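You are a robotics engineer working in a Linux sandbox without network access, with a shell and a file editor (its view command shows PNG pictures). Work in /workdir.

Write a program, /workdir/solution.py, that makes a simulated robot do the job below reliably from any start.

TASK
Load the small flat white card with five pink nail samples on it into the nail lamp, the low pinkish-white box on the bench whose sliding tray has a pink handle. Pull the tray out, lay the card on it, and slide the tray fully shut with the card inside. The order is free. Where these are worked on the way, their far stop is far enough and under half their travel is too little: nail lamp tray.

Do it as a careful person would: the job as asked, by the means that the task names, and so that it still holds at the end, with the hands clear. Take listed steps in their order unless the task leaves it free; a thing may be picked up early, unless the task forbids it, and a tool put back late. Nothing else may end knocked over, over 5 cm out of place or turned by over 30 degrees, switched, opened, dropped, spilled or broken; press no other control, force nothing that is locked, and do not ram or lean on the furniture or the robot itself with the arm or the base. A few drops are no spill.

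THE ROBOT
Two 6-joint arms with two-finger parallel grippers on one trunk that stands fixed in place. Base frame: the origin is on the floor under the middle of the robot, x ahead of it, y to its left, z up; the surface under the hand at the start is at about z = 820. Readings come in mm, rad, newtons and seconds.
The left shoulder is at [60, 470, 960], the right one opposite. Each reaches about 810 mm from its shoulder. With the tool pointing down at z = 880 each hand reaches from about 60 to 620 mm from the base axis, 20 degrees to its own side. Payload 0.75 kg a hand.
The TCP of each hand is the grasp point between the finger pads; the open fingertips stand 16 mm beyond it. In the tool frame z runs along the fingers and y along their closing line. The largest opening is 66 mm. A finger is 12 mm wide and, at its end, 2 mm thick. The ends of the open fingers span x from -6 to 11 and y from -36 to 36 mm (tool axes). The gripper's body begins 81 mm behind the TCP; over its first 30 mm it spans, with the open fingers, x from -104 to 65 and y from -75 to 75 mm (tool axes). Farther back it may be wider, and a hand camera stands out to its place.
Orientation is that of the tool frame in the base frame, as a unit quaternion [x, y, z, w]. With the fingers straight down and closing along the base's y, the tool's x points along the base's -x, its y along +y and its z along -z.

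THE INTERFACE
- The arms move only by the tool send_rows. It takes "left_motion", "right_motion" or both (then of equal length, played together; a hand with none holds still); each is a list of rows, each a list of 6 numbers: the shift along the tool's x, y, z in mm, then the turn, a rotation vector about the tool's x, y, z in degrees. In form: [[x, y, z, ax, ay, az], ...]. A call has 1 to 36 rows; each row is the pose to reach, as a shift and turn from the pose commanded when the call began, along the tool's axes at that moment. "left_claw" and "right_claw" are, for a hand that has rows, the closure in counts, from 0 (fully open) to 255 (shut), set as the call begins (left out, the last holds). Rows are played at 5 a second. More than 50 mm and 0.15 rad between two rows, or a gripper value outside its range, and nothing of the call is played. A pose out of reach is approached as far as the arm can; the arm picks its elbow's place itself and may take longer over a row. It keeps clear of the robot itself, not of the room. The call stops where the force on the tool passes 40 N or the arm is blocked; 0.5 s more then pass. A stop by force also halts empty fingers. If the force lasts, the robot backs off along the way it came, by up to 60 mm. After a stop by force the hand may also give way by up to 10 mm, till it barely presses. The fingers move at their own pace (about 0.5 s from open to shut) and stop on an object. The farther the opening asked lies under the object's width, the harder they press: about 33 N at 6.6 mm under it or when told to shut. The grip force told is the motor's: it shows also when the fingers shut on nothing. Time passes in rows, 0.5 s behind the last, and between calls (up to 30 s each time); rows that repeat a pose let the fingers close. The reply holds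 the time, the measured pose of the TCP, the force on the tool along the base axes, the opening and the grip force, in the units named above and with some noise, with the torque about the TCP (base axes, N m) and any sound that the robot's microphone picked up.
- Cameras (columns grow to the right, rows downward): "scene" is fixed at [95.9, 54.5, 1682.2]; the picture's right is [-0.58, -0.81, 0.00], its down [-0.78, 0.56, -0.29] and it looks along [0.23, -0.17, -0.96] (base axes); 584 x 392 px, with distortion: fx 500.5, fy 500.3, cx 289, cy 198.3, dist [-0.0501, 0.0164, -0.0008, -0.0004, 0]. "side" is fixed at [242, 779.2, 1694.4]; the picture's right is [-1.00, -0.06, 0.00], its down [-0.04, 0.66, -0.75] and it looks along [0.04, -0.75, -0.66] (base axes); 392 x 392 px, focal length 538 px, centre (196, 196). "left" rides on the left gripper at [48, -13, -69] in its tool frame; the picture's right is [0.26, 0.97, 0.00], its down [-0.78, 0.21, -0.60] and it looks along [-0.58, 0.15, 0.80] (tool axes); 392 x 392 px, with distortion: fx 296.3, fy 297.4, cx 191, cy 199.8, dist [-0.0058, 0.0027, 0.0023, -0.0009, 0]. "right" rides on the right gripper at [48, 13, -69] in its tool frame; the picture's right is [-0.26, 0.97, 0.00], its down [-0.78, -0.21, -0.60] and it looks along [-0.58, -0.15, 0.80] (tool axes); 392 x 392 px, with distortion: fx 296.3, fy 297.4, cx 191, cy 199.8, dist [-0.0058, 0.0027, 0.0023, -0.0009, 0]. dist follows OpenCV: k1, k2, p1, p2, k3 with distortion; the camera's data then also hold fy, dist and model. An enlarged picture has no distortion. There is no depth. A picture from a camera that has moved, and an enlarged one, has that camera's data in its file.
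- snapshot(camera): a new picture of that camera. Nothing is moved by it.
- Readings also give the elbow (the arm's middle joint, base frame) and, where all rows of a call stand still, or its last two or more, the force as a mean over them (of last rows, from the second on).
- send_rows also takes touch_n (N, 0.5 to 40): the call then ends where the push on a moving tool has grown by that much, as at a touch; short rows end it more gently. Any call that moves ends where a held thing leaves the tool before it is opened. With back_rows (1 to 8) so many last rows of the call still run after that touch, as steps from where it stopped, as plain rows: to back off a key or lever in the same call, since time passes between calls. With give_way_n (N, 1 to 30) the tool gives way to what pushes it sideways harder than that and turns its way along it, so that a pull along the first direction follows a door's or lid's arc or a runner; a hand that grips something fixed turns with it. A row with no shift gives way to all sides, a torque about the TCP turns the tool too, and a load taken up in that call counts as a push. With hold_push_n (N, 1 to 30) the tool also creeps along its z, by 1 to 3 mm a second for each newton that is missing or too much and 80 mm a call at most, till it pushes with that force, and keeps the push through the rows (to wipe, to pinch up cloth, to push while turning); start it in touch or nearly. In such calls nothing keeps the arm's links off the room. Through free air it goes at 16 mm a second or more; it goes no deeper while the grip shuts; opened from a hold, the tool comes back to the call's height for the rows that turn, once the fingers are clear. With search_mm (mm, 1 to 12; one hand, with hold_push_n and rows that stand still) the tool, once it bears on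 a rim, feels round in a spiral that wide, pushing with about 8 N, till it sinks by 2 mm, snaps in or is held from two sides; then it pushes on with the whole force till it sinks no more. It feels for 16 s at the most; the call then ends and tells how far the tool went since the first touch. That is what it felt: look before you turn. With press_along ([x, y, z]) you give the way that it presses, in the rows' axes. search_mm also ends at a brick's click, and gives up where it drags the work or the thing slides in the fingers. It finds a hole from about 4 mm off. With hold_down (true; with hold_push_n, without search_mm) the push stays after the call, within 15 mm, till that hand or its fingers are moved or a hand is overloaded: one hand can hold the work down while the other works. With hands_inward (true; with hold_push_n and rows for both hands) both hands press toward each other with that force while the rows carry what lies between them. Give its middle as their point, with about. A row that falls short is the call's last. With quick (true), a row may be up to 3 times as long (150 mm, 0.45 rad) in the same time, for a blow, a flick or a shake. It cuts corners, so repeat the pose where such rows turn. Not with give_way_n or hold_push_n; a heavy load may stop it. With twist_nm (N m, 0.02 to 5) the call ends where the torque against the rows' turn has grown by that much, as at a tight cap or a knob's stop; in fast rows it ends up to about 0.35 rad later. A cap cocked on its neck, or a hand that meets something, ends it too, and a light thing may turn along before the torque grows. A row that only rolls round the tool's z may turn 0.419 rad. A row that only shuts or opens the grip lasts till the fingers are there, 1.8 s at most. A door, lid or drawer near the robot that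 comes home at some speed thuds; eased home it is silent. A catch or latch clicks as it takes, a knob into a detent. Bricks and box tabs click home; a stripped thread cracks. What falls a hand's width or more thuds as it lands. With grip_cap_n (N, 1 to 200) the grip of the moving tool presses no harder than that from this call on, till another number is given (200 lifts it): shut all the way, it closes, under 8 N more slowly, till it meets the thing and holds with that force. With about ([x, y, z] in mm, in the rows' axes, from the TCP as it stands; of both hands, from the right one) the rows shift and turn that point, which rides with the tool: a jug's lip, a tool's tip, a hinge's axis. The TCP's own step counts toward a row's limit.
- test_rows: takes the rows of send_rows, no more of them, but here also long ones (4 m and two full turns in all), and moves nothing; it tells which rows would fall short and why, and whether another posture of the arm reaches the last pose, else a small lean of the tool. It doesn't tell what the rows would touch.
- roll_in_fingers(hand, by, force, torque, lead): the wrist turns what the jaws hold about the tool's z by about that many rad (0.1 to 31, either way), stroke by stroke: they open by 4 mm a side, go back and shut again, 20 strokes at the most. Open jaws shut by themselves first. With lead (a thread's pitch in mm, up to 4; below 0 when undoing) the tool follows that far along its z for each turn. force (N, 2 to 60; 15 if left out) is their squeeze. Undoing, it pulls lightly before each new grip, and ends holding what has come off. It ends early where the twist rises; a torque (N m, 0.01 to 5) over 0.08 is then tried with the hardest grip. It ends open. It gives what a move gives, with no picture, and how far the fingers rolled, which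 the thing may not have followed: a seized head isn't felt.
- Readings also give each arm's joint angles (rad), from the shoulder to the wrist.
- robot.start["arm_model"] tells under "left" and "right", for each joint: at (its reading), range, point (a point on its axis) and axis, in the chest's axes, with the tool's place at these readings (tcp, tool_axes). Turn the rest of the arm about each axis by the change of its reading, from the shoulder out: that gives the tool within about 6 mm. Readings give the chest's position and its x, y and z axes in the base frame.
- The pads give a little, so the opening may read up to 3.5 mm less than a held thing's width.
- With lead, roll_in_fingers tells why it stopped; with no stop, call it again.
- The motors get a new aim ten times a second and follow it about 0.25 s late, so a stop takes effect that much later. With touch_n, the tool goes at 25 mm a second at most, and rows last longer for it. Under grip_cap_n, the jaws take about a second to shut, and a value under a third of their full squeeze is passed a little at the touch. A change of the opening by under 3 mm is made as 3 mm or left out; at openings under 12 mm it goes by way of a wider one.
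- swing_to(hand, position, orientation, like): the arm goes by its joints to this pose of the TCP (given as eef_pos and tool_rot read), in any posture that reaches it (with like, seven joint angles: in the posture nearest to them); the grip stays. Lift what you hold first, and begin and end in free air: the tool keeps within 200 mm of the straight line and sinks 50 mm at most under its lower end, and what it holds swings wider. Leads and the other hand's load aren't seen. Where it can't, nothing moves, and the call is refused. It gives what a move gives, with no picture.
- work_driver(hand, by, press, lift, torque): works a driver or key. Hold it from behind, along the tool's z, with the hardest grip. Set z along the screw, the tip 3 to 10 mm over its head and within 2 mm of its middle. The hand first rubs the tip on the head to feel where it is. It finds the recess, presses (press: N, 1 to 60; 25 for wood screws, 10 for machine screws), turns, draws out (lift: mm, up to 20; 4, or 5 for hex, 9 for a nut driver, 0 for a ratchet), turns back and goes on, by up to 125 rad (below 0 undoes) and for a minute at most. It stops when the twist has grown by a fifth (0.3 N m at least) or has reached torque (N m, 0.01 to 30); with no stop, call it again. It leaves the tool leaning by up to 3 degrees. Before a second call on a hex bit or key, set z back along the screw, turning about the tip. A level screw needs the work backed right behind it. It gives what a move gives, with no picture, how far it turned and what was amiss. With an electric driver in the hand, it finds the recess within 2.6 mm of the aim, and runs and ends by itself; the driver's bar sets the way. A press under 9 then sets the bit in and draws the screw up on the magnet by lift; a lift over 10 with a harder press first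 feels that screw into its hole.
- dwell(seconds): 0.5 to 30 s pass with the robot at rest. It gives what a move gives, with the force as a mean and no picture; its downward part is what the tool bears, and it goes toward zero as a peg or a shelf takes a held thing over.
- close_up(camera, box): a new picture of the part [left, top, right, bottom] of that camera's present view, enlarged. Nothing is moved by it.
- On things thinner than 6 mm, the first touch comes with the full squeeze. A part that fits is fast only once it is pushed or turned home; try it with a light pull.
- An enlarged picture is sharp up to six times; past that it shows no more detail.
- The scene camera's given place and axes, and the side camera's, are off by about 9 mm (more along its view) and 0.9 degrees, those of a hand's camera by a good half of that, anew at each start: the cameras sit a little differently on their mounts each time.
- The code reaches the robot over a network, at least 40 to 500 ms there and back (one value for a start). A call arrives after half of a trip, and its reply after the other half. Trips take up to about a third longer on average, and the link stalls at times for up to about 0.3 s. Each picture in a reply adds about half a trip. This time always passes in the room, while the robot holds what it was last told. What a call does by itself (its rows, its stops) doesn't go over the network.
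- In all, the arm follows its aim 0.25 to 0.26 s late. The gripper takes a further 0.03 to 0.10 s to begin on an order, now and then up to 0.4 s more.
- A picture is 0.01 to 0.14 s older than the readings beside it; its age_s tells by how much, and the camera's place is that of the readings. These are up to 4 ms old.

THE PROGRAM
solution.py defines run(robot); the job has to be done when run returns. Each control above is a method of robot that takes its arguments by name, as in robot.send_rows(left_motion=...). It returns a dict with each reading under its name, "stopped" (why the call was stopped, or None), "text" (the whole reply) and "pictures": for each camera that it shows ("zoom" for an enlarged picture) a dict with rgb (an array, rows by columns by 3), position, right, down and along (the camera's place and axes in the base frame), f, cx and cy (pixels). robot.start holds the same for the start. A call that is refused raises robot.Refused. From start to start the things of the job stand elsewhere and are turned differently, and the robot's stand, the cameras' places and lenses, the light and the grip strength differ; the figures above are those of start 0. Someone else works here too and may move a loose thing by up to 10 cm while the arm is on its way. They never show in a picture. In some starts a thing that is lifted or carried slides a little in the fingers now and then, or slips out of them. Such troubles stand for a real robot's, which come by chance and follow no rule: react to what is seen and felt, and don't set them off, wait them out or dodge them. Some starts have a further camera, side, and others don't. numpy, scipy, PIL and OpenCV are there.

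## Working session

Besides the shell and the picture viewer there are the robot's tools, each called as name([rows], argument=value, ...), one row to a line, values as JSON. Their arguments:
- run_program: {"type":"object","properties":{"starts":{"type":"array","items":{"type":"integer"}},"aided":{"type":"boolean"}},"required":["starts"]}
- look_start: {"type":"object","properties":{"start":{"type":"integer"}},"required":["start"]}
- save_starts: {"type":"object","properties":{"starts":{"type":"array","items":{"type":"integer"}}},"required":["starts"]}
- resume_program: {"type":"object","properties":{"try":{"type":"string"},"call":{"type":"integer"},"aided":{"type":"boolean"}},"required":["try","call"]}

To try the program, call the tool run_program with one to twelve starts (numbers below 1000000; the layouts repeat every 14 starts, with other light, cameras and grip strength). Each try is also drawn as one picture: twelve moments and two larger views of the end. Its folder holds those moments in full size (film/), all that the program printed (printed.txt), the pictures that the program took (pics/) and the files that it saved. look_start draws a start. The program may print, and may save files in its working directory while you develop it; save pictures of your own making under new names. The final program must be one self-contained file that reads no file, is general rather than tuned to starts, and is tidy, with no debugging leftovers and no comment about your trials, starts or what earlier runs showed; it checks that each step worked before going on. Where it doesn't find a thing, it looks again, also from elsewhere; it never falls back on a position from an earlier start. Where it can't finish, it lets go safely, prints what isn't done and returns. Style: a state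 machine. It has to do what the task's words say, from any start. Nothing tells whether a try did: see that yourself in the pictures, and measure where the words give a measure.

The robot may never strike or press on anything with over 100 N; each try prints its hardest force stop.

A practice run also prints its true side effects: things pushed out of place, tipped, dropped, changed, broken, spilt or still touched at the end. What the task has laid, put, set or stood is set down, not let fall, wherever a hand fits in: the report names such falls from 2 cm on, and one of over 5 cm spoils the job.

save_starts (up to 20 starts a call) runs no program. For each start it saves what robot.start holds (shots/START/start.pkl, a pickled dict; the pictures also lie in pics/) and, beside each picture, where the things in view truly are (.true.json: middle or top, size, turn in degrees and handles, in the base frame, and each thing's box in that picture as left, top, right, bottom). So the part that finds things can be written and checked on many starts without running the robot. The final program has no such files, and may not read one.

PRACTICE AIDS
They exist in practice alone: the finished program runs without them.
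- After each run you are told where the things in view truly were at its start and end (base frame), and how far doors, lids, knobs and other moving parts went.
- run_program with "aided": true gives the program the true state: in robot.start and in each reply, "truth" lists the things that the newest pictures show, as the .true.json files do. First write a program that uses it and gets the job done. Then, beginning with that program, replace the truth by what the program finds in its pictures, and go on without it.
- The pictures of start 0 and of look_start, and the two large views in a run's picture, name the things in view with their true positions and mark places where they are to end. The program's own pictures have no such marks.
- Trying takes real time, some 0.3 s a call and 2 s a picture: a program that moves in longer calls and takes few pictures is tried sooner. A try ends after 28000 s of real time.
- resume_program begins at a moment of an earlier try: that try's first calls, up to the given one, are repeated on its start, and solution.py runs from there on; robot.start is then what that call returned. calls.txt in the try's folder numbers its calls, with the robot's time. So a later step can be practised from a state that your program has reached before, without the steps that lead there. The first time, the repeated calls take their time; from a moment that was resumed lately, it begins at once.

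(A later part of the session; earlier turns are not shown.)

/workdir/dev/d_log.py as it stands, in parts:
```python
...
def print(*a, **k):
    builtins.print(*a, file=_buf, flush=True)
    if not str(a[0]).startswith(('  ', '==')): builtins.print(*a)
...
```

run_program(starts=[4200,4201,4202,4203,4204,4205,4206,4207,4208,4209,4210,4211])

```text
start 4200: the program ran to its end; ended at 257 s after 140 calls; force stops 0; side effects: none; picture: runs/019_start4200/film.png
truly, at the start (base frame, mm): nail lamp tray middle [551.0, 50.0, 831.0], slid to 0.0 (shut 0.0, open 115.0); nail sample card middle [312.0, -202.0, 823.0], turned 63.0 degrees; squeegee middle [360.0, 260.0, 832.0], turned 90.0 degrees; nail lamp start button middle [535.0, 0.0, 909.0], slid to -0.0 (shut 0.0, open 2.0); folded glasses middle [550.0, 230.0, 841.0], turned -82.0 degrees; nail lamp middle [570.0, 50.0, 864.0], turned -90.0 degrees; glass cleaner spray middle [430.0, 425.0, 955.0], turned -30.0 degrees; tap aerator middle [550.0, 380.0, 827.0], turned -90.0 degrees; mouth guard middle [634.0, 343.0, 826.0], turned -60.0 degrees; ultrasonic cleaner start button middle [711.0, 305.0, 871.0], slid to -0.0 (shut 0.0, open 2.0); nail lamp cord middle [735.0, 7.0, 836.0]; nail lamp plug middle [728.0, -28.0, 836.0], turned 100.0 degrees; gold ring middle [610.0, 430.0, 823.0], turned -90.0 degrees; wax tablet middle [620.0, -220.0, 829.0], turned -90.0 degrees; wax tablet middle [620.0, -280.0, 829.0], turned -90.0 degrees; battery tester middle [545.0, -407.0, 829.0], turned -90.0 degrees
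truly, at the end (base frame, mm): nail lamp tray middle [554.0, 51.0, 831.0], slid to 0.0 (shut 0.0, open 115.0); nail sample card middle [556.0, 42.0, 835.0], turned 29.0 degrees; nail lamp bed top [558.0, 51.0, 832.0], turned -91.0 degrees; glass cleaner spray trigger middle [398.0, 443.0, 1045.0], turned to -0.0 degrees (shut 0.0, open 20.0); glass cleaner spray middle [430.0, 425.0, 955.0], turned -30.0 degrees; gel brush middle [360.0, -750.0, 825.0], turned 90.0 degrees; squeegee middle [360.0, 260.0, 832.0], turned 90.0 degrees; battery tester test button middle [545.0, -464.0, 839.0], slid to -0.0 (shut 0.0, open 2.0); electric toothbrush button middle [605.0, -550.0, 920.0], slid to -0.0 (shut 0.0, open 2.0); battery tester middle [545.0, -407.0, 829.0], turned -90.0 degrees
truly, parts that move: nail lamp tray slides from 0 (shut) to 115 (open) mm: 0 at the start, 0 to 115 on the way, 0 at the end; nail lamp start button slides from 0 (shut) to 2 (open) mm: -0 at the start, -0 to -0 on the way, -0 at the end; ultrasonic cleaner start button slides from 0 (shut) to 2 (open) mm: -0 at the start, -0 to -0 on the way, -0 at the end; battery tester test button slides from 0 (shut) to 2 (open) mm: -0 at the start, -0 to -0 on the way, -0 at the end; glass cleaner spray trigger turns from 0 (shut) to 20 (open) degrees: -0 at the start, -0 to -0 on the way, -0 at the end; wax warmer dial turns from 0 (shut) to 160 (open) degrees: 0 at the start, 0 to 0 on the way, 0 at the end; wax warmer lid turns from 0 (shut) to 100 (open) degrees: -0 at the start, -0 to -0 on the way, -0 at the end; batteries drawer slides from 0 (shut) to 495 (open) mm: 0 at the start, 0 to 0 on the way, 0 at the end
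Done: the card is in the lamp and the tray is shut.

start 4201: the program ran to its end; ended at 258 s after 138 calls; force stops 0; side effects: none; picture: runs/019_start4201/film.png
truly, at the start (base frame, mm): nail lamp tray middle [551.0, 100.0, 831.0], slid to 0.0 (shut 0.0, open 115.0); nail sample card middle [425.0, -180.0, 823.0], turned -127.0 degrees; nail lamp start button middle [535.0, 50.0, 909.0], slid to -0.0 (shut 0.0, open 2.0); squeegee middle [360.0, 310.0, 832.0], turned 90.0 degrees; nail lamp middle [570.0, 100.0, 864.0], turned -90.0 degrees; folded glasses middle [550.0, 280.0, 841.0], turned -82.0 degrees; glass cleaner spray middle [430.0, 475.0, 955.0], turned -30.0 degrees; battery tester minus spring middle [545.0, -295.0, 829.0], slid to -0.0 (shut 0.0, open 3.0); glass cleaner spray trigger middle [398.0, 493.0, 1045.0], turned to -0.0 degrees (shut 0.0, open 20.0); tap aerator middle [550.0, 430.0, 827.0], turned -90.0 degrees; wax tablet middle [620.0, -170.0, 829.0], turned -90.0 degrees; wax tablet middle [620.0, -230.0, 829.0], turned -90.0 degrees; mouth guard middle [634.0, 393.0, 826.0], turned -60.0 degrees; nail lamp plug middle [728.0, 22.0, 836.0], turned 100.0 degrees; nail lamp cord middle [735.0, 57.0, 836.0]; battery tester middle [545.0, -357.0, 829.0], turned -90.0 degrees
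truly, at the end (base frame, mm): nail lamp tray middle [553.0, 101.0, 831.0], slid to 0.0 (shut 0.0, open 115.0); nail sample card middle [554.0, 94.0, 835.0], turned -137.0 degrees; nail lamp bed top [557.0, 101.0, 832.0], turned -91.0 degrees; glass cleaner spray trigger middle [398.0, 493.0, 1045.0], turned to -0.0 degrees (shut 0.0, open 20.0); glass cleaner spray middle [430.0, 475.0, 955.0], turned -30.0 degrees; squeegee middle [360.0, 310.0, 832.0], turned 90.0 degrees; gel brush middle [360.0, -700.0, 825.0], turned 90.0 degrees; nail gel pot middle [360.0, -800.0, 830.0], turned 90.0 degrees; battery tester test button middle [545.0, -414.0, 839.0], slid to -0.0 (shut 0.0, open 2.0); electric toothbrush button middle [605.0, -500.0, 920.0], slid to -0.0 (shut 0.0, open 2.0); tap aerator middle [550.0, 430.0, 827.0], turned -90.0 degrees; battery tester middle [545.0, -357.0, 829.0], turned -90.0 degrees
truly, parts that move: nail lamp tray slides from 0 (shut) to 115 (open) mm: 0 at the start, 0 to 115 on the way, 0 at the end; nail lamp start button slides from 0 (shut) to 2 (open) mm: -0 at the start, -0 to -0 on the way, -0 at the end; battery tester minus spring slides from 0 (shut) to 3 (open) mm: -0 at the start, -0 to -0 on the way, -0 at the end; glass cleaner spray trigger turns from 0 (shut) to 20 (open) degrees: -0 at the start, -0 to -0 on the way, -0 at the end; ultrasonic cleaner start button slides from 0 (shut) to 2 (open) mm: -0 at the start, -0 to -0 on the way, -0 at the end; battery tester test button slides from 0 (shut) to 2 (open) mm: -0 at the start, -0 to -0 on the way, -0 at the end; wax warmer dial turns from 0 (shut) to 160 (open) degrees: 0 at the start, 0 to 0 on the way, 0 at the end; wax warmer lid turns from 0 (shut) to 100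 (open) degrees: -0 at the start, -0 to -0 on the way, -0 at the end
Done: the card is in the lamp and the tray is shut.

start 4202: the program ran to its end; ended at 235 s after 139 calls; force stops 0; side effects: none; picture: runs/019_start4202/film.png
truly, at the start (base frame, mm): nail lamp tray middle [601.0, 0.0, 831.0], slid to 0.0 (shut 0.0, open 115.0); nail sample card middle [390.0, -181.0, 823.0], turned 175.0 degrees; nail lamp bed top [605.0, 0.0, 832.0], turned -90.0 degrees; squeegee middle [410.0, 210.0, 832.0], turned 90.0 degrees; nail lamp start button middle [585.0, -50.0, 909.0], slid to -0.0 (shut 0.0, open 2.0); glass cleaner spray trigger middle [448.0, 393.0, 1045.0], turned to -0.0 degrees (shut 0.0, open 20.0); glass cleaner spray middle [480.0, 375.0, 955.0], turned -30.0 degrees; wax tablet middle [670.0, -270.0, 829.0], turned -90.0 degrees; folded glasses middle [600.0, 180.0, 841.0], turned -82.0 degrees; wax tablet middle [670.0, -330.0, 829.0], turned -90.0 degrees; nail lamp middle [620.0, 0.0, 864.0], turned -90.0 degrees; battery tester middle [595.0, -457.0, 829.0], turned -90.0 degrees; rechargeable battery middle [680.0, -410.0, 845.0], turned -90.0 degrees; battery tester test button middle [595.0, -514.0, 839.0], slid to -0.0 (shut 0.0, open 2.0); rechargeable battery middle [680.0, -445.0, 845.0], turned -90.0 degrees
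truly, at the end (base frame, mm): nail lamp tray middle [598.0, 3.0, 831.0], slid to 0.0 (shut 0.0, open 115.0); nail sample card middle [601.0, -5.0, 835.0], turned -146.0 degrees; glass cleaner spray trigger middle [448.0, 393.0, 1045.0], turned to -0.0 degrees (shut 0.0, open 20.0); glass cleaner spray middle [480.0, 375.0, 955.0], turned -30.0 degrees; squeegee middle [410.0, 210.0, 832.0], turned 90.0 degrees; gel brush middle [410.0, -800.0, 825.0], turned 90.0 degrees
truly, parts that move: nail lamp tray slides from 0 (shut) to 115 (open) mm: 0 at the start, 0 to 114.9 on the way, 0 at the end; nail lamp start button slides from 0 (shut) to 2 (open) mm: -0 at the start, -0 to -0 on the way, -0 at the end; glass cleaner spray trigger turns from 0 (shut) to 20 (open) degrees: -0 at the start, -0 to -0 on the way, -0 at the end; battery tester test button slides from 0 (shut) to 2 (open) mm: -0 at the start, -0 to -0 on the way, -0 at the end; ultrasonic cleaner start button slides from 0 (shut) to 2 (open) mm: -0 at the start, -0 to -0 on the way, -0 at the end; ultrasonic cleaner lid turns from 0 (shut) to 100 (open) degrees: -0 at the start, -0 to -0 on the way, -0 at the end; nails drawer slides from 0 (shut) to 495 (open) mm: 0 at the start, 0 to 0 on the way, 0 at the end; wax warmer dial turns from 0 (shut) to 160 (open) degrees: 0 at the start, 0 to 0 on the way, 0 at the end
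Done: the card is in the lamp and the tray is shut.

start 4203: the program ran to its end; ended at 307 s after 138 calls; force stops 0; side effects: none; picture: runs/019_start4203/film.png
truly, at the start (base frame, mm): nail lamp tray middle [551.0, 0.0, 831.0], slid to 0.0 (shut 0.0, open 115.0); nail sample card middle [386.0, -213.0, 823.0], turned -135.0 degrees; nail lamp start button middle [535.0, -50.0, 909.0], slid to -0.0 (shut 0.0, open 2.0); squeegee middle [360.0, 210.0, 832.0], turned 90.0 degrees; glass cleaner spray trigger middle [398.0, 393.0, 1045.0], turned to -0.0 degrees (shut 0.0, open 20.0); wax tablet middle [620.0, -270.0, 829.0], turned -90.0 degrees; battery tester minus spring middle [545.0, -395.0, 829.0], slid to -0.0 (shut 0.0, open 3.0); nail lamp middle [570.0, 0.0, 864.0], turned -90.0 degrees; wax tablet middle [620.0, -330.0, 829.0], turned -90.0 degrees; glass cleaner spray middle [430.0, 375.0, 955.0], turned -30.0 degrees; folded glasses middle [550.0, 180.0, 841.0], turned -82.0 degrees; wax warmer dial middle [703.0, -260.0, 860.0], turned to 0.0 degrees (shut 0.0, open 160.0); rechargeable battery middle [630.0, -410.0, 845.0], turned -90.0 degrees; battery tester middle [545.0, -457.0, 829.0], turned -90.0 degrees; rechargeable battery middle [630.0, -445.0, 845.0], turned -90.0 degrees; battery tester test button middle [545.0, -514.0, 839.0], slid to -0.0 (shut 0.0, open 2.0)
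truly, at the end (base frame, mm): nail lamp tray middle [550.0, -2.0, 831.0], slid to 0.0 (shut 0.0, open 115.0); nail sample card middle [554.0, -12.0, 835.0], turned -154.0 degrees; nail lamp bed top [554.0, -2.0, 832.0], turned -93.0 degrees; glass cleaner spray trigger middle [398.0, 393.0, 1045.0], turned to -0.0 degrees (shut 0.0, open 20.0); glass cleaner spray middle [430.0, 375.0, 955.0], turned -30.0 degrees; squeegee middle [360.0, 210.0, 832.0], turned 90.0 degrees; gel brush middle [360.0, -800.0, 825.0], turned 90.0 degrees; battery tester test button middle [545.0, -514.0, 839.0], slid to -0.0 (shut 0.0, open 2.0); battery tester middle [545.0, -457.0, 829.0], turned -90.0 degrees; electric toothbrush button middle [605.0, -600.0, 920.0], slid to -0.0 (shut 0.0, open 2.0)
truly, parts that move: nail lamp tray slides from 0 (shut) to 115 (open) mm: 0 at the start, 0 to 115 on the way, 0 at the end; nail lamp start button slides from 0 (shut) to 2 (open) mm: -0 at the start, -0 to -0 on the way, -0 at the end; glass cleaner spray trigger turns from 0 (shut) to 20 (open) degrees: -0 at the start, -0 to -0 on the way, -0 at the end; battery tester minus spring slides from 0 (shut) to 3 (open) mm: -0 at the start, -0 to -0 on the way, -0 at the end; wax warmer dial turns from 0 (shut) to 160 (open) degrees: 0 at the start, 0 to 0 on the way, 0 at the end; battery tester test button slides from 0 (shut) to 2 (open) mm: -0 at the start, -0 to -0 on the way, -0 at the end; wax warmer lid turns from 0 (shut) to 100 (open) degrees: -0 at the start, -0 to -0 on the way, -0 at the end; ultrasonic cleaner start button slides from 0 (shut) to 2 (open) mm: -0 at the start, -0 to -0 on the way, -0 at the end
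Done: the card is in the lamp and the tray is shut.

start 4204: the program ran to its end; ended at 264 s after 140 calls; force stops 0; side effects: none; picture: runs/019_start4204/film.png
truly, at the start (base frame, mm): nail lamp tray middle [551.0, 50.0, 831.0], slid to 0.0 (shut 0.0, open 115.0); nail sample card middle [374.0, -283.0, 823.0], turned -59.0 degrees; squeegee middle [360.0, 260.0, 832.0], turned 90.0 degrees; nail lamp start button middle [535.0, 0.0, 909.0], slid to -0.0 (shut 0.0, open 2.0); battery tester minus spring middle [545.0, -345.0, 829.0], slid to -0.0 (shut 0.0, open 3.0); wax tablet middle [620.0, -220.0, 829.0], turned -90.0 degrees; wax tablet middle [620.0, -280.0, 829.0], turned -90.0 degrees; battery tester middle [545.0, -407.0, 829.0], turned -90.0 degrees; nail lamp middle [570.0, 50.0, 864.0], turned -90.0 degrees; rechargeable battery middle [630.0, -360.0, 845.0], turned -90.0 degrees; battery tester test button middle [545.0, -464.0, 839.0], slid to -0.0 (shut 0.0, open 2.0); folded glasses middle [550.0, 230.0, 841.0], turned -82.0 degrees; rechargeable battery middle [630.0, -395.0, 845.0], turned -90.0 degrees; wax warmer dial middle [703.0, -210.0, 860.0], turned to 0.0 degrees (shut 0.0, open 160.0); glass cleaner spray middle [430.0, 425.0, 955.0], turned -30.0 degrees; rechargeable battery middle [630.0, -430.0, 845.0], turned -90.0 degrees
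truly, at the end (base frame, mm): nail lamp tray middle [554.0, 51.0, 831.0], slid to 0.0 (shut 0.0, open 115.0); nail sample card middle [555.0, 41.0, 835.0], turned -150.0 degrees; nail lamp bed top [558.0, 51.0, 832.0], turned -91.0 degrees; glass cleaner spray middle [430.0, 425.0, 955.0], turned -30.0 degrees; gel brush middle [360.0, -750.0, 825.0], turned 90.0 degrees; squeegee middle [360.0, 260.0, 832.0], turned 90.0 degrees; battery tester test button middle [545.0, -464.0, 839.0], slid to -0.0 (shut 0.0, open 2.0); electric toothbrush button middle [605.0, -550.0, 920.0], slid to -0.0 (shut 0.0, open 2.0); battery tester middle [545.0, -407.0, 829.0], turned -90.0 degrees; nail gel pot middle [360.0, -850.0, 830.0], turned 90.0 degrees; tap aerator middle [550.0, 380.0, 827.0], turned -90.0 degrees
truly, parts that move: nail lamp tray slides from 0 (shut) to 115 (open) mm: 0 at the start, 0 to 114.6 on the way, 0 at the end; nail lamp start button slides from 0 (shut) to 2 (open) mm: -0 at the start, -0 to -0 on the way, -0 at the end; battery tester minus spring slides from 0 (shut) to 3 (open) mm: -0 at the start, -0 to -0 on the way, -0 at the end; battery tester test button slides from 0 (shut) to 2 (open) mm: -0 at the start, -0 to -0 on the way, -0 at the end; wax warmer dial turns from 0 (shut) to 160 (open) degrees: 0 at the start, 0 to 0 on the way, 0 at the end; wax warmer lid turns from 0 (shut) to 100 (open) degrees: -0 at the start, -0 to -0 on the way, -0 at the end; ultrasonic cleaner start button slides from 0 (shut) to 2 (open) mm: -0 at the start, -0 to -0 on the way, -0 at the end; glass cleaner spray trigger turns from 0 (shut) to 20 (open) degrees: -0 at the start, -0 to -0 on the way, -0 at the end
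Done: the card is in the lamp and the tray is shut.

start 4205: the program ran to its end; ended at 413 s after 220 calls; force stops 0; side effects: none; picture: runs/019_start4205/film.png
truly, at the start (base frame, mm): nail lamp tray middle [551.0, 50.0, 831.0], slid to 0.0 (shut 0.0, open 115.0); nail sample card middle [354.0, -266.0, 823.0], turned -68.0 degrees; nail lamp bed top [555.0, 50.0, 832.0], turned -90.0 degrees; glass cleaner spray trigger middle [398.0, 443.0, 1045.0], turned to -0.0 degrees (shut 0.0, open 20.0); glass cleaner spray middle [430.0, 425.0, 955.0], turned -30.0 degrees; nail lamp start button middle [535.0, 0.0, 909.0], slid to -0.0 (shut 0.0, open 2.0); nail lamp middle [570.0, 50.0, 864.0], turned -90.0 degrees; wax tablet middle [620.0, -220.0, 829.0], turned -90.0 degrees; wax tablet middle [620.0, -280.0, 829.0], turned -90.0 degrees; tap aerator middle [550.0, 380.0, 827.0], turned -90.0 degrees; gold ring middle [610.0, 430.0, 823.0], turned -90.0 degrees; battery tester middle [545.0, -407.0, 829.0], turned -90.0 degrees; rechargeable battery middle [630.0, -360.0, 845.0], turned -90.0 degrees; wax warmer dial middle [703.0, -210.0, 860.0], turned to 0.0 degrees (shut 0.0, open 160.0); battery tester test button middle [545.0, -464.0, 839.0], slid to -0.0 (shut 0.0, open 2.0); rechargeable battery middle [630.0, -395.0, 845.0], turned -90.0 degrees
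truly, at the end (base frame, mm): nail lamp tray middle [554.0, 52.0, 831.0], slid to 0.0 (shut 0.0, open 115.0); nail sample card middle [553.0, 41.0, 835.0], turned -112.0 degrees; nail lamp bed top [558.0, 52.0, 832.0], turned -91.0 degrees; glass cleaner spray trigger middle [398.0, 443.0, 1045.0], turned to -0.0 degrees (shut 0.0, open 20.0); glass cleaner spray middle [430.0, 425.0, 955.0], turned -30.0 degrees; squeegee middle [360.0, 260.0, 832.0], turned 90.0 degrees; gel brush middle [360.0, -750.0, 825.0], turned 90.0 degrees; battery tester test button middle [545.0, -464.0, 839.0], slid to -0.0 (shut 0.0, open 2.0); battery tester middle [545.0, -407.0, 829.0], turned -90.0 degrees; electric toothbrush button middle [605.0, -550.0, 920.0], slid to -0.0 (shut 0.0, open 2.0); tap aerator middle [550.0, 380.0, 827.0], turned -90.0 degrees
truly, parts that move: nail lamp tray slides from 0 (shut) to 115 (open) mm: 0 at the start, 0 to 115 on the way, 0 at the end; glass cleaner spray trigger turns from 0 (shut) to 20 (open) degrees: -0 at the start, -0 to -0 on the way, -0 at the end; nail lamp start button slides from 0 (shut) to 2 (open) mm: -0 at the start, -0 to -0 on the way, -0 at the end; wax warmer dial turns from 0 (shut) to 160 (open) degrees: 0 at the start, 0 to 0 on the way, 0 at the end; battery tester test button slides from 0 (shut) to 2 (open) mm: -0 at the start, -0 to -0 on the way, -0 at the end; wax warmer lid turns from 0 (shut) to 100 (open) degrees: -0 at the start, -0 to -0 on the way, -0 at the end; dental drawer slides from 0 (shut) to 495 (open) mm: 0 at the start, 0 to 0 on the way, 0 at the end; nails drawer slides from 0 (shut) to 495 (open) mm: 0 at the start, 0 to 0 on the way, 0 at the end
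push_tray: the card is no longer seen in its place
Done: the card is in the lamp and the tray is shut.

start 4206: the program ran to its end; ended at 441 s after 215 calls; force stops 0; side effects: none; picture: runs/019_start4206/film.png
truly, at the start (base frame, mm): nail lamp tray middle [551.0, 50.0, 831.0], slid to 0.0 (shut 0.0, open 115.0); nail sample card middle [458.0, -227.0, 823.0], turned -62.0 degrees; nail lamp bed top [555.0, 50.0, 832.0], turned -90.0 degrees; squeegee middle [360.0, 260.0, 832.0], turned 90.0 degrees; nail lamp start button middle [535.0, 0.0, 909.0], slid to -0.0 (shut 0.0, open 2.0); folded glasses middle [550.0, 230.0, 841.0], turned -82.0 degrees; nail lamp middle [570.0, 50.0, 864.0], turned -90.0 degrees; glass cleaner spray trigger middle [398.0, 443.0, 1045.0], turned to -0.0 degrees (shut 0.0, open 20.0); glass cleaner spray middle [430.0, 425.0, 955.0], turned -30.0 degrees; wax tablet middle [620.0, -220.0, 829.0], turned -90.0 degrees; wax tablet middle [620.0, -280.0, 829.0], turned -90.0 degrees; tap aerator middle [550.0, 380.0, 827.0], turned -90.0 degrees; wax warmer dial middle [703.0, -210.0, 860.0], turned to 0.0 degrees (shut 0.0, open 160.0); battery tester middle [545.0, -407.0, 829.0], turned -90.0 degrees; rechargeable battery middle [630.0, -360.0, 845.0], turned -90.0 degrees; mouth guard middle [634.0, 343.0, 826.0], turned -60.0 degrees
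truly, at the end (base frame, mm): nail lamp tray middle [554.0, 53.0, 831.0], slid to 0.0 (shut 0.0, open 115.0); nail sample card middle [555.0, 43.0, 835.0], turned 28.0 degrees; nail lamp bed top [558.0, 53.0, 832.0], turned -91.0 degrees; glass cleaner spray trigger middle [398.0, 443.0, 1045.0], turned to -0.0 degrees (shut 0.0, open 20.0); glass cleaner spray middle [430.0, 425.0, 955.0], turned -30.0 degrees; gel brush middle [360.0, -750.0, 825.0], turned 90.0 degrees; squeegee middle [360.0, 260.0, 832.0], turned 90.0 degrees; battery tester test button middle [545.0, -464.0, 839.0], slid to -0.0 (shut 0.0, open 2.0); electric toothbrush button middle [605.0, -550.0, 920.0], slid to -0.0 (shut 0.0, open 2.0); battery tester middle [545.0, -407.0, 829.0], turned -90.0 degrees
truly, parts that move: nail lamp tray slides from 0 (shut) to 115 (open) mm: 0 at the start, 0 to 115 on the way, 0 at the end; nail lamp start button slides from 0 (shut) to 2 (open) mm: -0 at the start, -0 to -0 on the way, -0 at the end; glass cleaner spray trigger turns from 0 (shut) to 20 (open) degrees: -0 at the start, -0 to -0 on the way, -0 at the end; wax warmer dial turns from 0 (shut) to 160 (open) degrees: 0 at the start, 0 to 0 on the way, 0 at the end; ultrasonic cleaner start button slides from 0 (shut) to 2 (open) mm: -0 at the start, -0 to -0 on the way, -0 at the end; battery tester test button slides from 0 (shut) to 2 (open) mm: -0 at the start, -0 to -0 on the way, -0 at the end; wax warmer lid turns from 0 (shut) to 100 (open) degrees: -0 at the start, -0 to -0 on the way, -0 at the end; electric toothbrush button slides from 0 (shut) to 2 (open) mm: -0 at the start, -0 to -0 on the way, -0 at the end
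push_tray: the card is no longer seen in its place
Done: the card is in the lamp and the tray is shut.

start 4207: the program ran to its end; ended at 432 s after 236 calls; force stops 0; side effects: none; picture: runs/019_start4207/film.png
truly, at the start (base frame, mm): nail lamp tray middle [551.0, 50.0, 831.0], slid to 0.0 (shut 0.0, open 115.0); nail sample card middle [271.0, -170.0, 823.0], turned -146.0 degrees; nail lamp bed top [555.0, 50.0, 832.0], turned -90.0 degrees; squeegee middle [360.0, 260.0, 832.0], turned 90.0 degrees; nail lamp start button middle [535.0, 0.0, 909.0], slid to -0.0 (shut 0.0, open 2.0); glass cleaner spray trigger middle [398.0, 443.0, 1045.0], turned to -0.0 degrees (shut 0.0, open 20.0); battery tester minus spring middle [545.0, -345.0, 829.0], slid to -0.0 (shut 0.0, open 3.0); wax tablet middle [620.0, -220.0, 829.0], turned -90.0 degrees; glass cleaner spray middle [430.0, 425.0, 955.0], turned -30.0 degrees; wax tablet middle [620.0, -280.0, 829.0], turned -90.0 degrees; folded glasses middle [550.0, 230.0, 841.0], turned -82.0 degrees; battery tester middle [545.0, -407.0, 829.0], turned -90.0 degrees; nail lamp middle [570.0, 50.0, 864.0], turned -90.0 degrees; rechargeable battery middle [630.0, -360.0, 845.0], turned -90.0 degrees; battery tester test button middle [545.0, -464.0, 839.0], slid to -0.0 (shut 0.0, open 2.0); rechargeable battery middle [630.0, -395.0, 845.0], turned -90.0 degrees
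truly, at the end (base frame, mm): nail lamp tray middle [558.0, 53.0, 831.0], slid to 0.0 (shut 0.0, open 115.0); nail sample card middle [563.0, 61.0, 835.0], turned 156.0 degrees; nail lamp bed top [562.0, 53.0, 832.0], turned -93.0 degrees; glass cleaner spray trigger middle [398.0, 443.0, 1045.0], turned to -0.0 degrees (shut 0.0, open 20.0); glass cleaner spray middle [430.0, 425.0, 955.0], turned -30.0 degrees; squeegee middle [360.0, 260.0, 832.0], turned 90.0 degrees; gel brush middle [360.0, -750.0, 825.0], turned 90.0 degrees; battery tester test button middle [545.0, -464.0, 839.0], slid to -0.0 (shut 0.0, open 2.0); electric toothbrush button middle [605.0, -550.0, 920.0], slid to -0.0 (shut 0.0, open 2.0); battery tester middle [545.0, -407.0, 829.0], turned -90.0 degrees; nail gel pot middle [360.0, -850.0, 830.0], turned 90.0 degrees; tap aerator middle [550.0, 380.0, 827.0], turned -90.0 degrees
truly, parts that move: nail lamp tray slides from 0 (shut) to 115 (open) mm: 0 at the start, 0 to 114.6 on the way, 0 at the end; nail lamp start button slides from 0 (shut) to 2 (open) mm: -0 at the start, -0 to -0 on the way, -0 at the end; glass cleaner spray trigger turns from 0 (shut) to 20 (open) degrees: -0 at the start, -0 to -0 on the way, -0 at the end; battery tester minus spring slides from 0 (shut) to 3 (open) mm: -0 at the start, -0 to -0 on the way, -0 at the end; battery tester test button slides from 0 (shut) to 2 (open) mm: -0 at the start, -0 to -0 on the way, -0 at the end; electric toothbrush button slides from 0 (shut) to 2 (open) mm: -0 at the start, -0 to -0 on the way, -0 at the end; wax warmer dial turns from 0 (shut) to 160 (open) degrees: 0 at the start, 0 to 0 on the way, 0 at the end; wax warmer lid turns from 0 (shut) to 100 (open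) degrees: -0 at the start, -0 to -0 on the way, -0 at the end
push_tray: the card is no longer seen in its place
Done: the card is in the lamp and the tray is shut.

start 4208: the program ran to its end; ended at 421 s after 249 calls; force stops 0; side effects: none; picture: runs/019_start4208/film.png
truly, at the start (base frame, mm): nail lamp tray middle [551.0, 50.0, 831.0], slid to 0.0 (shut 0.0, open 115.0); nail sample card middle [391.0, -3.0, 823.0], turned 179.0 degrees; squeegee middle [360.0, 260.0, 832.0], turned 90.0 degrees; nail lamp start button middle [535.0, 0.0, 909.0], slid to -0.0 (shut 0.0, open 2.0); folded glasses middle [550.0, 230.0, 841.0], turned -82.0 degrees; nail lamp middle [570.0, 50.0, 864.0], turned -90.0 degrees; glass cleaner spray trigger middle [398.0, 443.0, 1045.0], turned to -0.0 degrees (shut 0.0, open 20.0); glass cleaner spray middle [430.0, 425.0, 955.0], turned -30.0 degrees; wax tablet middle [620.0, -220.0, 829.0], turned -90.0 degrees; tap aerator middle [550.0, 380.0, 827.0], turned -90.0 degrees; wax tablet middle [620.0, -280.0, 829.0], turned -90.0 degrees; battery tester middle [545.0, -407.0, 829.0], turned -90.0 degrees; mouth guard middle [634.0, 343.0, 826.0], turned -60.0 degrees; rechargeable battery middle [630.0, -360.0, 845.0], turned -90.0 degrees; wax warmer dial middle [703.0, -210.0, 860.0], turned to 0.0 degrees (shut 0.0, open 160.0); rechargeable battery middle [630.0, -395.0, 845.0], turned -90.0 degrees
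truly, at the end (base frame, mm): nail lamp tray middle [555.0, 53.0, 831.0], slid to 0.0 (shut 0.0, open 115.0); nail sample card middle [555.0, 39.0, 835.0], turned -115.0 degrees; nail lamp bed top [559.0, 53.0, 832.0], turned -91.0 degrees; glass cleaner spray trigger middle [398.0, 443.0, 1045.0], turned to -0.0 degrees (shut 0.0, open 20.0); glass cleaner spray middle [430.0, 425.0, 955.0], turned -30.0 degrees; gel brush middle [360.0, -750.0, 825.0], turned 90.0 degrees; squeegee middle [360.0, 260.0, 832.0], turned 90.0 degrees; battery tester test button middle [545.0, -464.0, 839.0], slid to -0.0 (shut 0.0, open 2.0); battery tester middle [545.0, -407.0, 829.0], turned -90.0 degrees; electric toothbrush button middle [605.0, -550.0, 920.0], slid to -0.0 (shut 0.0, open 2.0)
truly, parts that move: nail lamp tray slides from 0 (shut) to 115 (open) mm: 0 at the start, 0 to 114.5 on the way, 0 at the end; nail lamp start button slides from 0 (shut) to 2 (open) mm: -0 at the start, -0 to -0 on the way, -0 at the end; glass cleaner spray trigger turns from 0 (shut) to 20 (open) degrees: -0 at the start, -0 to -0 on the way, -0 at the end; wax warmer dial turns from 0 (shut) to 160 (open) degrees: 0 at the start, 0 to 0 on the way, 0 at the end; ultrasonic cleaner start button slides from 0 (shut) to 2 (open) mm: -0 at the start, -0 to -0 on the way, -0 at the end; wax warmer lid turns from 0 (shut) to 100 (open) degrees: -0 at the start, -0 to -0 on the way, -0 at the end; battery tester test button slides from 0 (shut) to 2 (open) mm: -0 at the start, -0 to -0 on the way, -0 at the end; electric toothbrush button slides from 0 (shut) to 2 (open) mm: -0 at the start, -0 to -0 on the way, -0 at the end
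push_tray: the card is no longer seen in its place
Done: the card is in the lamp and the tray is shut.

start 4209: the program ran to its end; ended at 299 s after 153 calls; force stops 0; side effects: none; picture: runs/019_start4209/film.png
truly, at the start (base frame, mm): nail lamp tray middle [551.0, 50.0, 831.0], slid to 0.0 (shut 0.0, open 115.0); nail sample card middle [452.0, -133.0, 823.0], turned -138.0 degrees; nail lamp bed top [555.0, 50.0, 832.0], turned -90.0 degrees; nail lamp start button middle [535.0, 0.0, 909.0], slid to -0.0 (shut 0.0, open 2.0); squeegee middle [360.0, 260.0, 832.0], turned 90.0 degrees; nail lamp middle [570.0, 50.0, 864.0], turned -90.0 degrees; glass cleaner spray trigger middle [398.0, 443.0, 1045.0], turned to -0.0 degrees (shut 0.0, open 20.0); wax tablet middle [620.0, -220.0, 829.0], turned -90.0 degrees; folded glasses middle [550.0, 230.0, 841.0], turned -82.0 degrees; glass cleaner spray middle [430.0, 425.0, 955.0], turned -30.0 degrees; wax tablet middle [620.0, -280.0, 829.0], turned -90.0 degrees; wax warmer dial middle [703.0, -210.0, 860.0], turned to 0.0 degrees (shut 0.0, open 160.0); rechargeable battery middle [630.0, -360.0, 845.0], turned -90.0 degrees; battery tester middle [545.0, -407.0, 829.0], turned -90.0 degrees; nail lamp plug middle [728.0, -28.0, 836.0], turned 100.0 degrees; dental drawer middle [513.0, -250.0, 656.0], slid to 0.0 (shut 0.0, open 495.0)
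truly, at the end (base frame, mm): nail lamp tray middle [553.0, 44.0, 831.0], slid to 0.0 (shut 0.0, open 115.0); nail sample card middle [553.0, 38.0, 835.0], turned -150.0 degrees; nail lamp bed top [557.0, 44.0, 832.0], turned -93.0 degrees; glass cleaner spray trigger middle [398.0, 443.0, 1045.0], turned to -0.0 degrees (shut 0.0, open 20.0); glass cleaner spray middle [430.0, 425.0, 955.0], turned -30.0 degrees; squeegee middle [360.0, 260.0, 832.0], turned 90.0 degrees; gel brush middle [360.0, -750.0, 825.0], turned 90.0 degrees; battery tester test button middle [545.0, -464.0, 839.0], slid to -0.0 (shut 0.0, open 2.0); electric toothbrush button middle [605.0, -550.0, 920.0], slid to -0.0 (shut 0.0, open 2.0); battery tester middle [545.0, -407.0, 829.0], turned -90.0 degrees; nail gel pot middle [360.0, -850.0, 830.0], turned 90.0 degrees; tap aerator middle [550.0, 380.0, 827.0], turned -90.0 degrees
truly, parts that move: nail lamp tray slides from 0 (shut) to 115 (open) mm: 0 at the start, 0 to 115 on the way, 0 at the end; nail lamp start button slides from 0 (shut) to 2 (open) mm: -0 at the start, -0 to -0 on the way, -0 at the end; glass cleaner spray trigger turns from 0 (shut) to 20 (open) degrees: -0 at the start, -0 to -0 on the way, -0 at the end; wax warmer dial turns from 0 (shut) to 160 (open) degrees: 0 at the start, 0 to 0 on the way, 0 at the end; dental drawer slides from 0 (shut) to 495 (open) mm: 0 at the start, 0 to 0 on the way, 0 at the end; electric toothbrush button slides from 0 (shut) to 2 (open) mm: -0 at the start, -0 to -0 on the way, -0 at the end; wax warmer lid turns from 0 (shut) to 100 (open) degrees: -0 at the start, -0 to -0 on the way, -0 at the end; nails drawer slides from 0 (shut) to 495 (open) mm: 0 at the start, 0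 to 0 on the way, 0 at the end
Done: the card is in the lamp and the tray is shut.

start 4210: the program ran to its end; ended at 258 s after 148 calls; force stops 0; side effects: none; picture: runs/019_start4210/film.png
truly, at the start (base frame, mm): nail lamp tray middle [551.0, 50.0, 831.0], slid to 0.0 (shut 0.0, open 115.0); nail sample card middle [409.0, -92.0, 823.0], turned -35.0 degrees; squeegee middle [360.0, 260.0, 832.0], turned 90.0 degrees; nail lamp start button middle [535.0, 0.0, 909.0], slid to -0.0 (shut 0.0, open 2.0); glass cleaner spray trigger middle [398.0, 443.0, 1045.0], turned to -0.0 degrees (shut 0.0, open 20.0); nail lamp middle [570.0, 50.0, 864.0], turned -90.0 degrees; folded glasses middle [550.0, 230.0, 841.0], turned -82.0 degrees; glass cleaner spray middle [430.0, 425.0, 955.0], turned -30.0 degrees
truly, at the end (base frame, mm): nail lamp tray middle [556.0, 49.0, 831.0], slid to 0.0 (shut 0.0, open 115.0); nail sample card middle [561.0, 40.0, 835.0], turned 30.0 degrees; nail lamp bed top [560.0, 49.0, 832.0], turned -90.0 degrees; glass cleaner spray trigger middle [398.0, 443.0, 1045.0], turned to -0.0 degrees (shut 0.0, open 20.0); glass cleaner spray middle [430.0, 425.0, 955.0], turned -30.0 degrees; squeegee middle [360.0, 260.0, 832.0], turned 90.0 degrees; gel brush middle [360.0, -750.0, 825.0], turned 90.0 degrees; battery tester test button middle [545.0, -464.0, 839.0], slid to -0.0 (shut 0.0, open 2.0); battery tester middle [545.0, -407.0, 829.0], turned -90.0 degrees; electric toothbrush button middle [605.0, -550.0, 920.0], slid to -0.0 (shut 0.0, open 2.0); tap aerator middle [550.0, 380.0, 827.0], turned -90.0 degrees
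truly, parts that move: nail lamp tray slides from 0 (shut) to 115 (open) mm: 0 at the start, 0 to 114.6 on the way, 0 at the end; nail lamp start button slides from 0 (shut) to 2 (open) mm: -0 at the start, -0 to -0 on the way, -0 at the end; glass cleaner spray trigger turns from 0 (shut) to 20 (open) degrees: -0 at the start, -0 to -0 on the way, -0 at the end; battery tester test button slides from 0 (shut) to 2 (open) mm: -0 at the start, -0 to -0 on the way, -0 at the end; wax warmer dial turns from 0 (shut) to 160 (open) degrees: 0 at the start, 0 to 0 on the way, 0 at the end; battery tester minus spring slides from 0 (shut) to 3 (open) mm: -0 at the start, -0 to -0 on the way, -0 at the end; wax warmer lid turns from 0 (shut) to 100 (open) degrees: -0 at the start, -0 to -0 on the way, -0 at the end; electric toothbrush button slides from 0 (shut) to 2 (open) mm: -0 at the start, -0 to -0 on the way, -0 at the end
Done: the card is in the lamp and the tray is shut.

start 4211: the program ran to its end; ended at 319 s after 194 calls; force stops 0; side effects: none; picture: runs/019_start4211/film.png
truly, at the start (base frame, mm): nail lamp tray middle [601.0, 50.0, 831.0], slid to 0.0 (shut 0.0, open 115.0); nail sample card middle [421.0, -39.0, 823.0], turned 44.0 degrees; nail lamp bed top [605.0, 50.0, 832.0], turned -90.0 degrees; squeegee middle [410.0, 260.0, 832.0], turned 90.0 degrees; glass cleaner spray trigger middle [448.0, 444.0, 1045.0], turned to -0.0 degrees (shut 0.0, open 20.0); glass cleaner spray middle [480.0, 425.0, 955.0], turned -30.0 degrees; folded glasses middle [600.0, 230.0, 841.0], turned -82.0 degrees; nail lamp start button middle [585.0, 0.0, 909.0], slid to -0.0 (shut 0.0, open 2.0); nail lamp middle [620.0, 50.0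, 864.0], turned -90.0 degrees; tap aerator middle [600.0, 380.0, 827.0], turned -90.0 degrees; mouth guard middle [684.0, 344.0, 826.0], turned -60.0 degrees; gold ring middle [660.0, 430.0, 823.0], turned -90.0 degrees; ultrasonic cleaner start button middle [761.0, 305.0, 871.0], slid to -0.0 (shut 0.0, open 2.0)
truly, at the end (base frame, mm): nail lamp tray middle [611.0, 49.0, 831.0], slid to 0.0 (shut 0.0, open 115.0); nail sample card middle [612.0, 38.0, 835.0], turned 40.0 degrees; nail lamp bed top [615.0, 49.0, 832.0], turned -91.0 degrees; glass cleaner spray trigger middle [448.0, 444.0, 1045.0], turned to -0.0 degrees (shut 0.0, open 20.0); glass cleaner spray middle [480.0, 425.0, 955.0], turned -30.0 degrees; squeegee middle [410.0, 260.0, 832.0], turned 90.0 degrees; gel brush middle [410.0, -750.0, 825.0], turned 90.0 degrees
truly, parts that move: nail lamp tray slides from 0 (shut) to 115 (open) mm: 0 at the start, 0 to 115 on the way, 0 at the end; glass cleaner spray trigger turns from 0 (shut) to 20 (open) degrees: -0 at the start, -0 to -0 on the way, -0 at the end; nail lamp start button slides from 0 (shut) to 2 (open) mm: -0 at the start, -0 to -0 on the way, -0 at the end; ultrasonic cleaner start button slides from 0 (shut) to 2 (open) mm: -0 at the start, -0 to -0 on the way, -0 at the end; wax warmer dial turns from 0 (shut) to 160 (open) degrees: 0 at the start, 0 to 0 on the way, 0 at the end; battery tester test button slides from 0 (shut) to 2 (open) mm: -0 at the start, -0 to -0 on the way, -0 at the end; wax warmer lid turns from 0 (shut) to 100 (open) degrees: -0 at the start, -0 to -0 on the way, -0 at the end
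approach_card: the card has been moved
Done: the card is in the lamp and the tray is shut.
```

```bash
cd /workdir; md5sum solution.py dev/old/final_a.py runs/019_start4207/solution.py; for d in runs/019_*; do echo "${d#runs/}: $(tr '\n' '|' < $d/printed.txt)"; done
```

```text
9e0c65c66341d842f95d66802db9db0c  solution.py
9e0c65c66341d842f95d66802db9db0c  dev/old/final_a.py
9e0c65c66341d842f95d66802db9db0c  runs/019_start4207/solution.py
019_start4200: Done: the card is in the lamp and the tray is shut.|
019_start4201: Done: the card is in the lamp and the tray is shut.|
019_start4202: Done: the card is in the lamp and the tray is shut.|
019_start4203: Done: the card is in the lamp and the tray is shut.|
019_start4204: Done: the card is in the lamp and the tray is shut.|
019_start4205: push_tray: the card is no longer seen in its place|Done: the card is in the lamp and the tray is shut.|
019_start4206: push_tray: the card is no longer seen in its place|Done: the card is in the lamp and the tray is shut.|
019_start4207: push_tray: the card is no longer seen in its place|Done: the card is in the lamp and the tray is shut.|
019_start4208: push_tray: the card is no longer seen in its place|Done: the card is in the lamp and the tray is shut.|
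019_start4209: Done: the card is in the lamp and the tray is shut.|
019_start4210: Done: the card is in the lamp and the tray is shut.|
019_start4211: approach_card: the card has been moved|Done: the card is in the lamp and the tray is shut.|
```

View /workdir/runs/019_start4207/film.png

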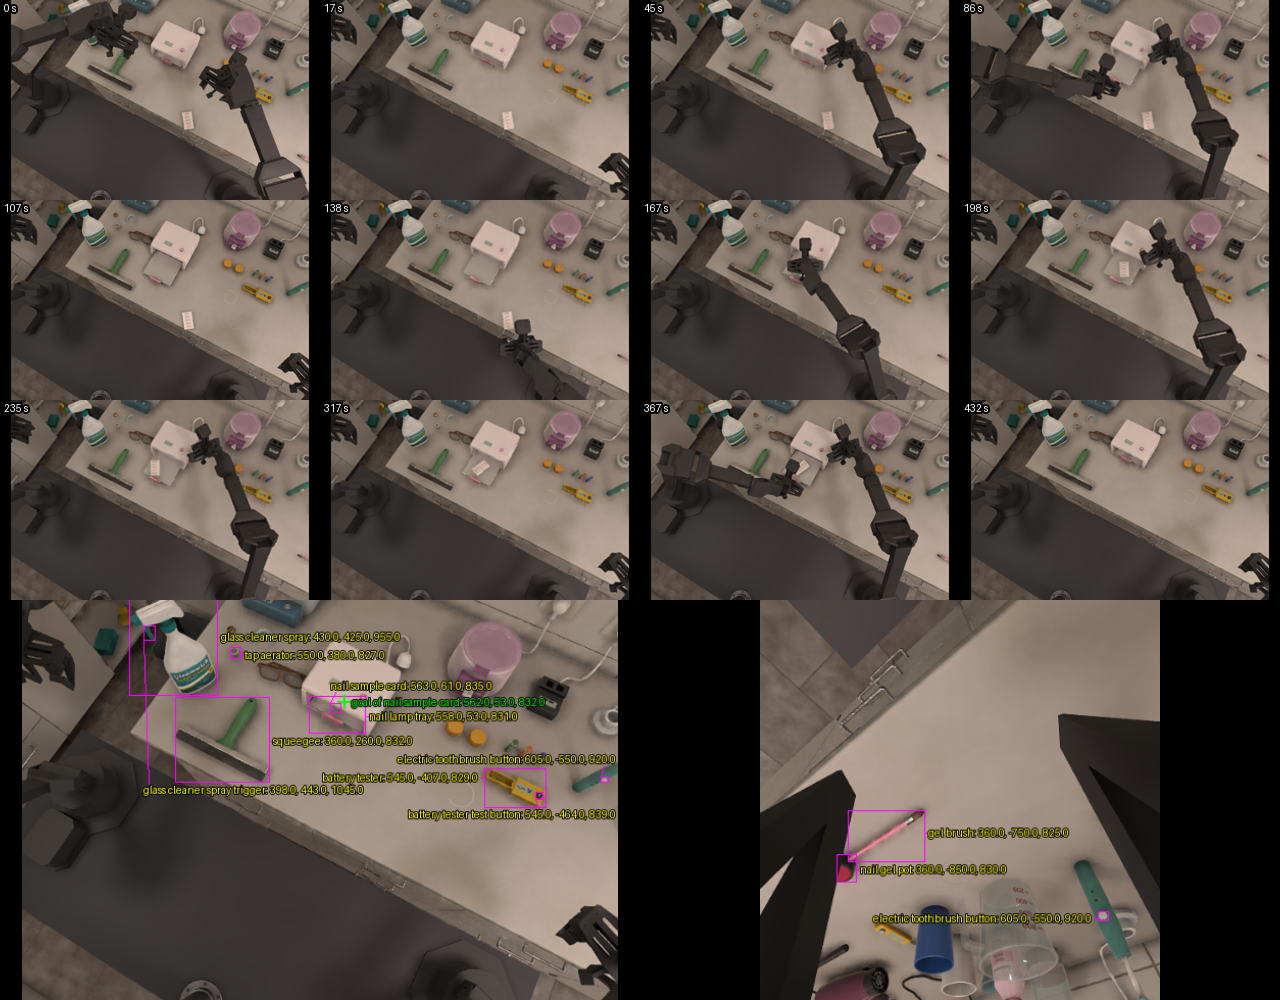

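View /workdir/runs/019_start4211/film.png

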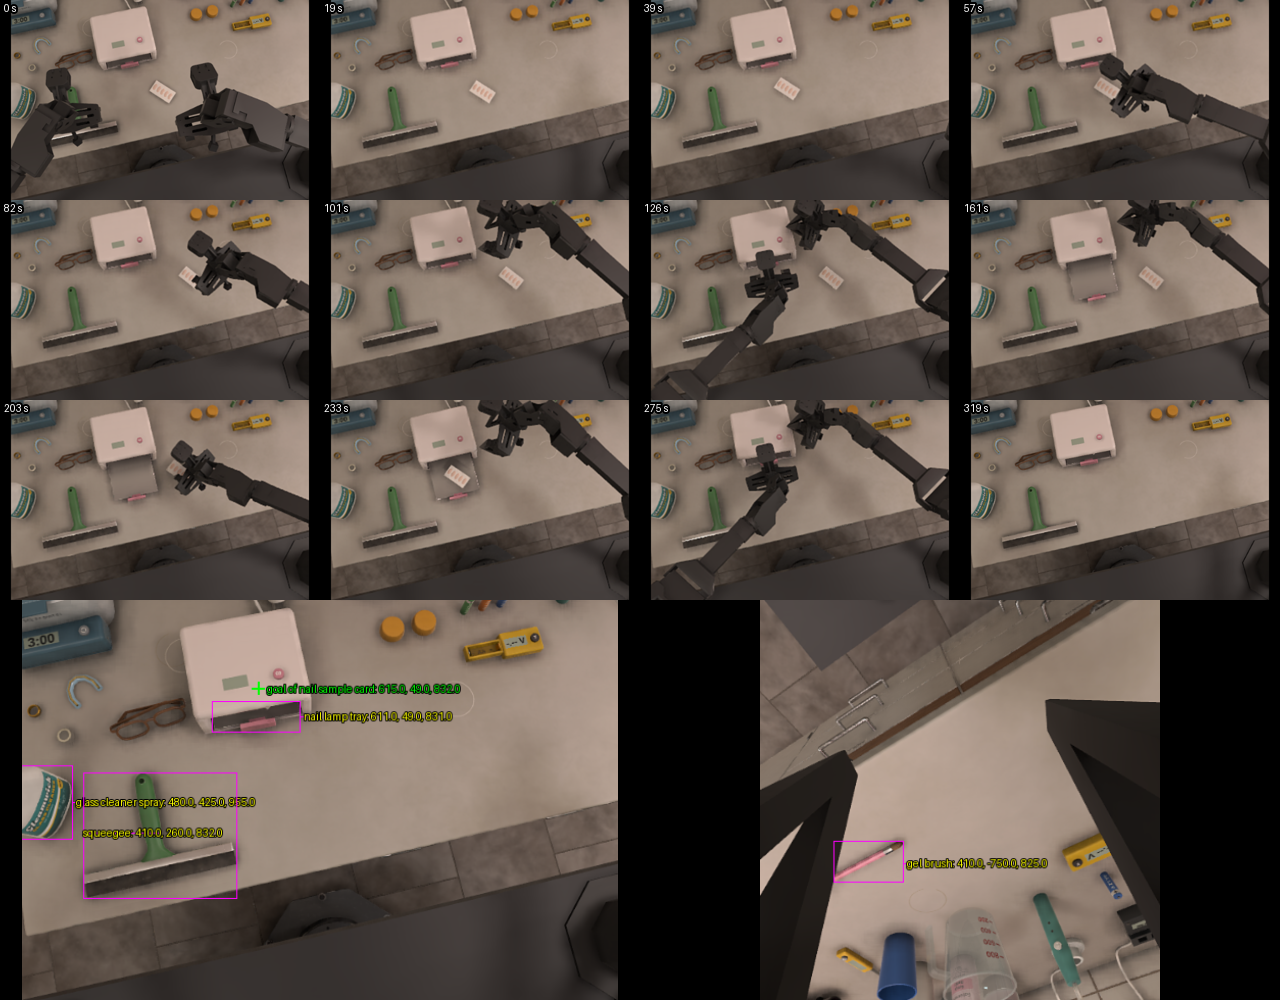

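```bash
cd /workdir; md5sum solution.py dev/old/final_a.py; wc solution.py; grep -nE "open\(|imread|np\.load|pickle|truth|imwrite|\.save\(" solution.py; python3 -c "import ast;ast.parse(open('/workdir/solution.py').read());print('parses')"
```

```text
9e0c65c66341d842f95d66802db9db0c  solution.py
9e0c65c66341d842f95d66802db9db0c  dev/old/final_a.py
 1168  6533 57162 solution.py
parses
```

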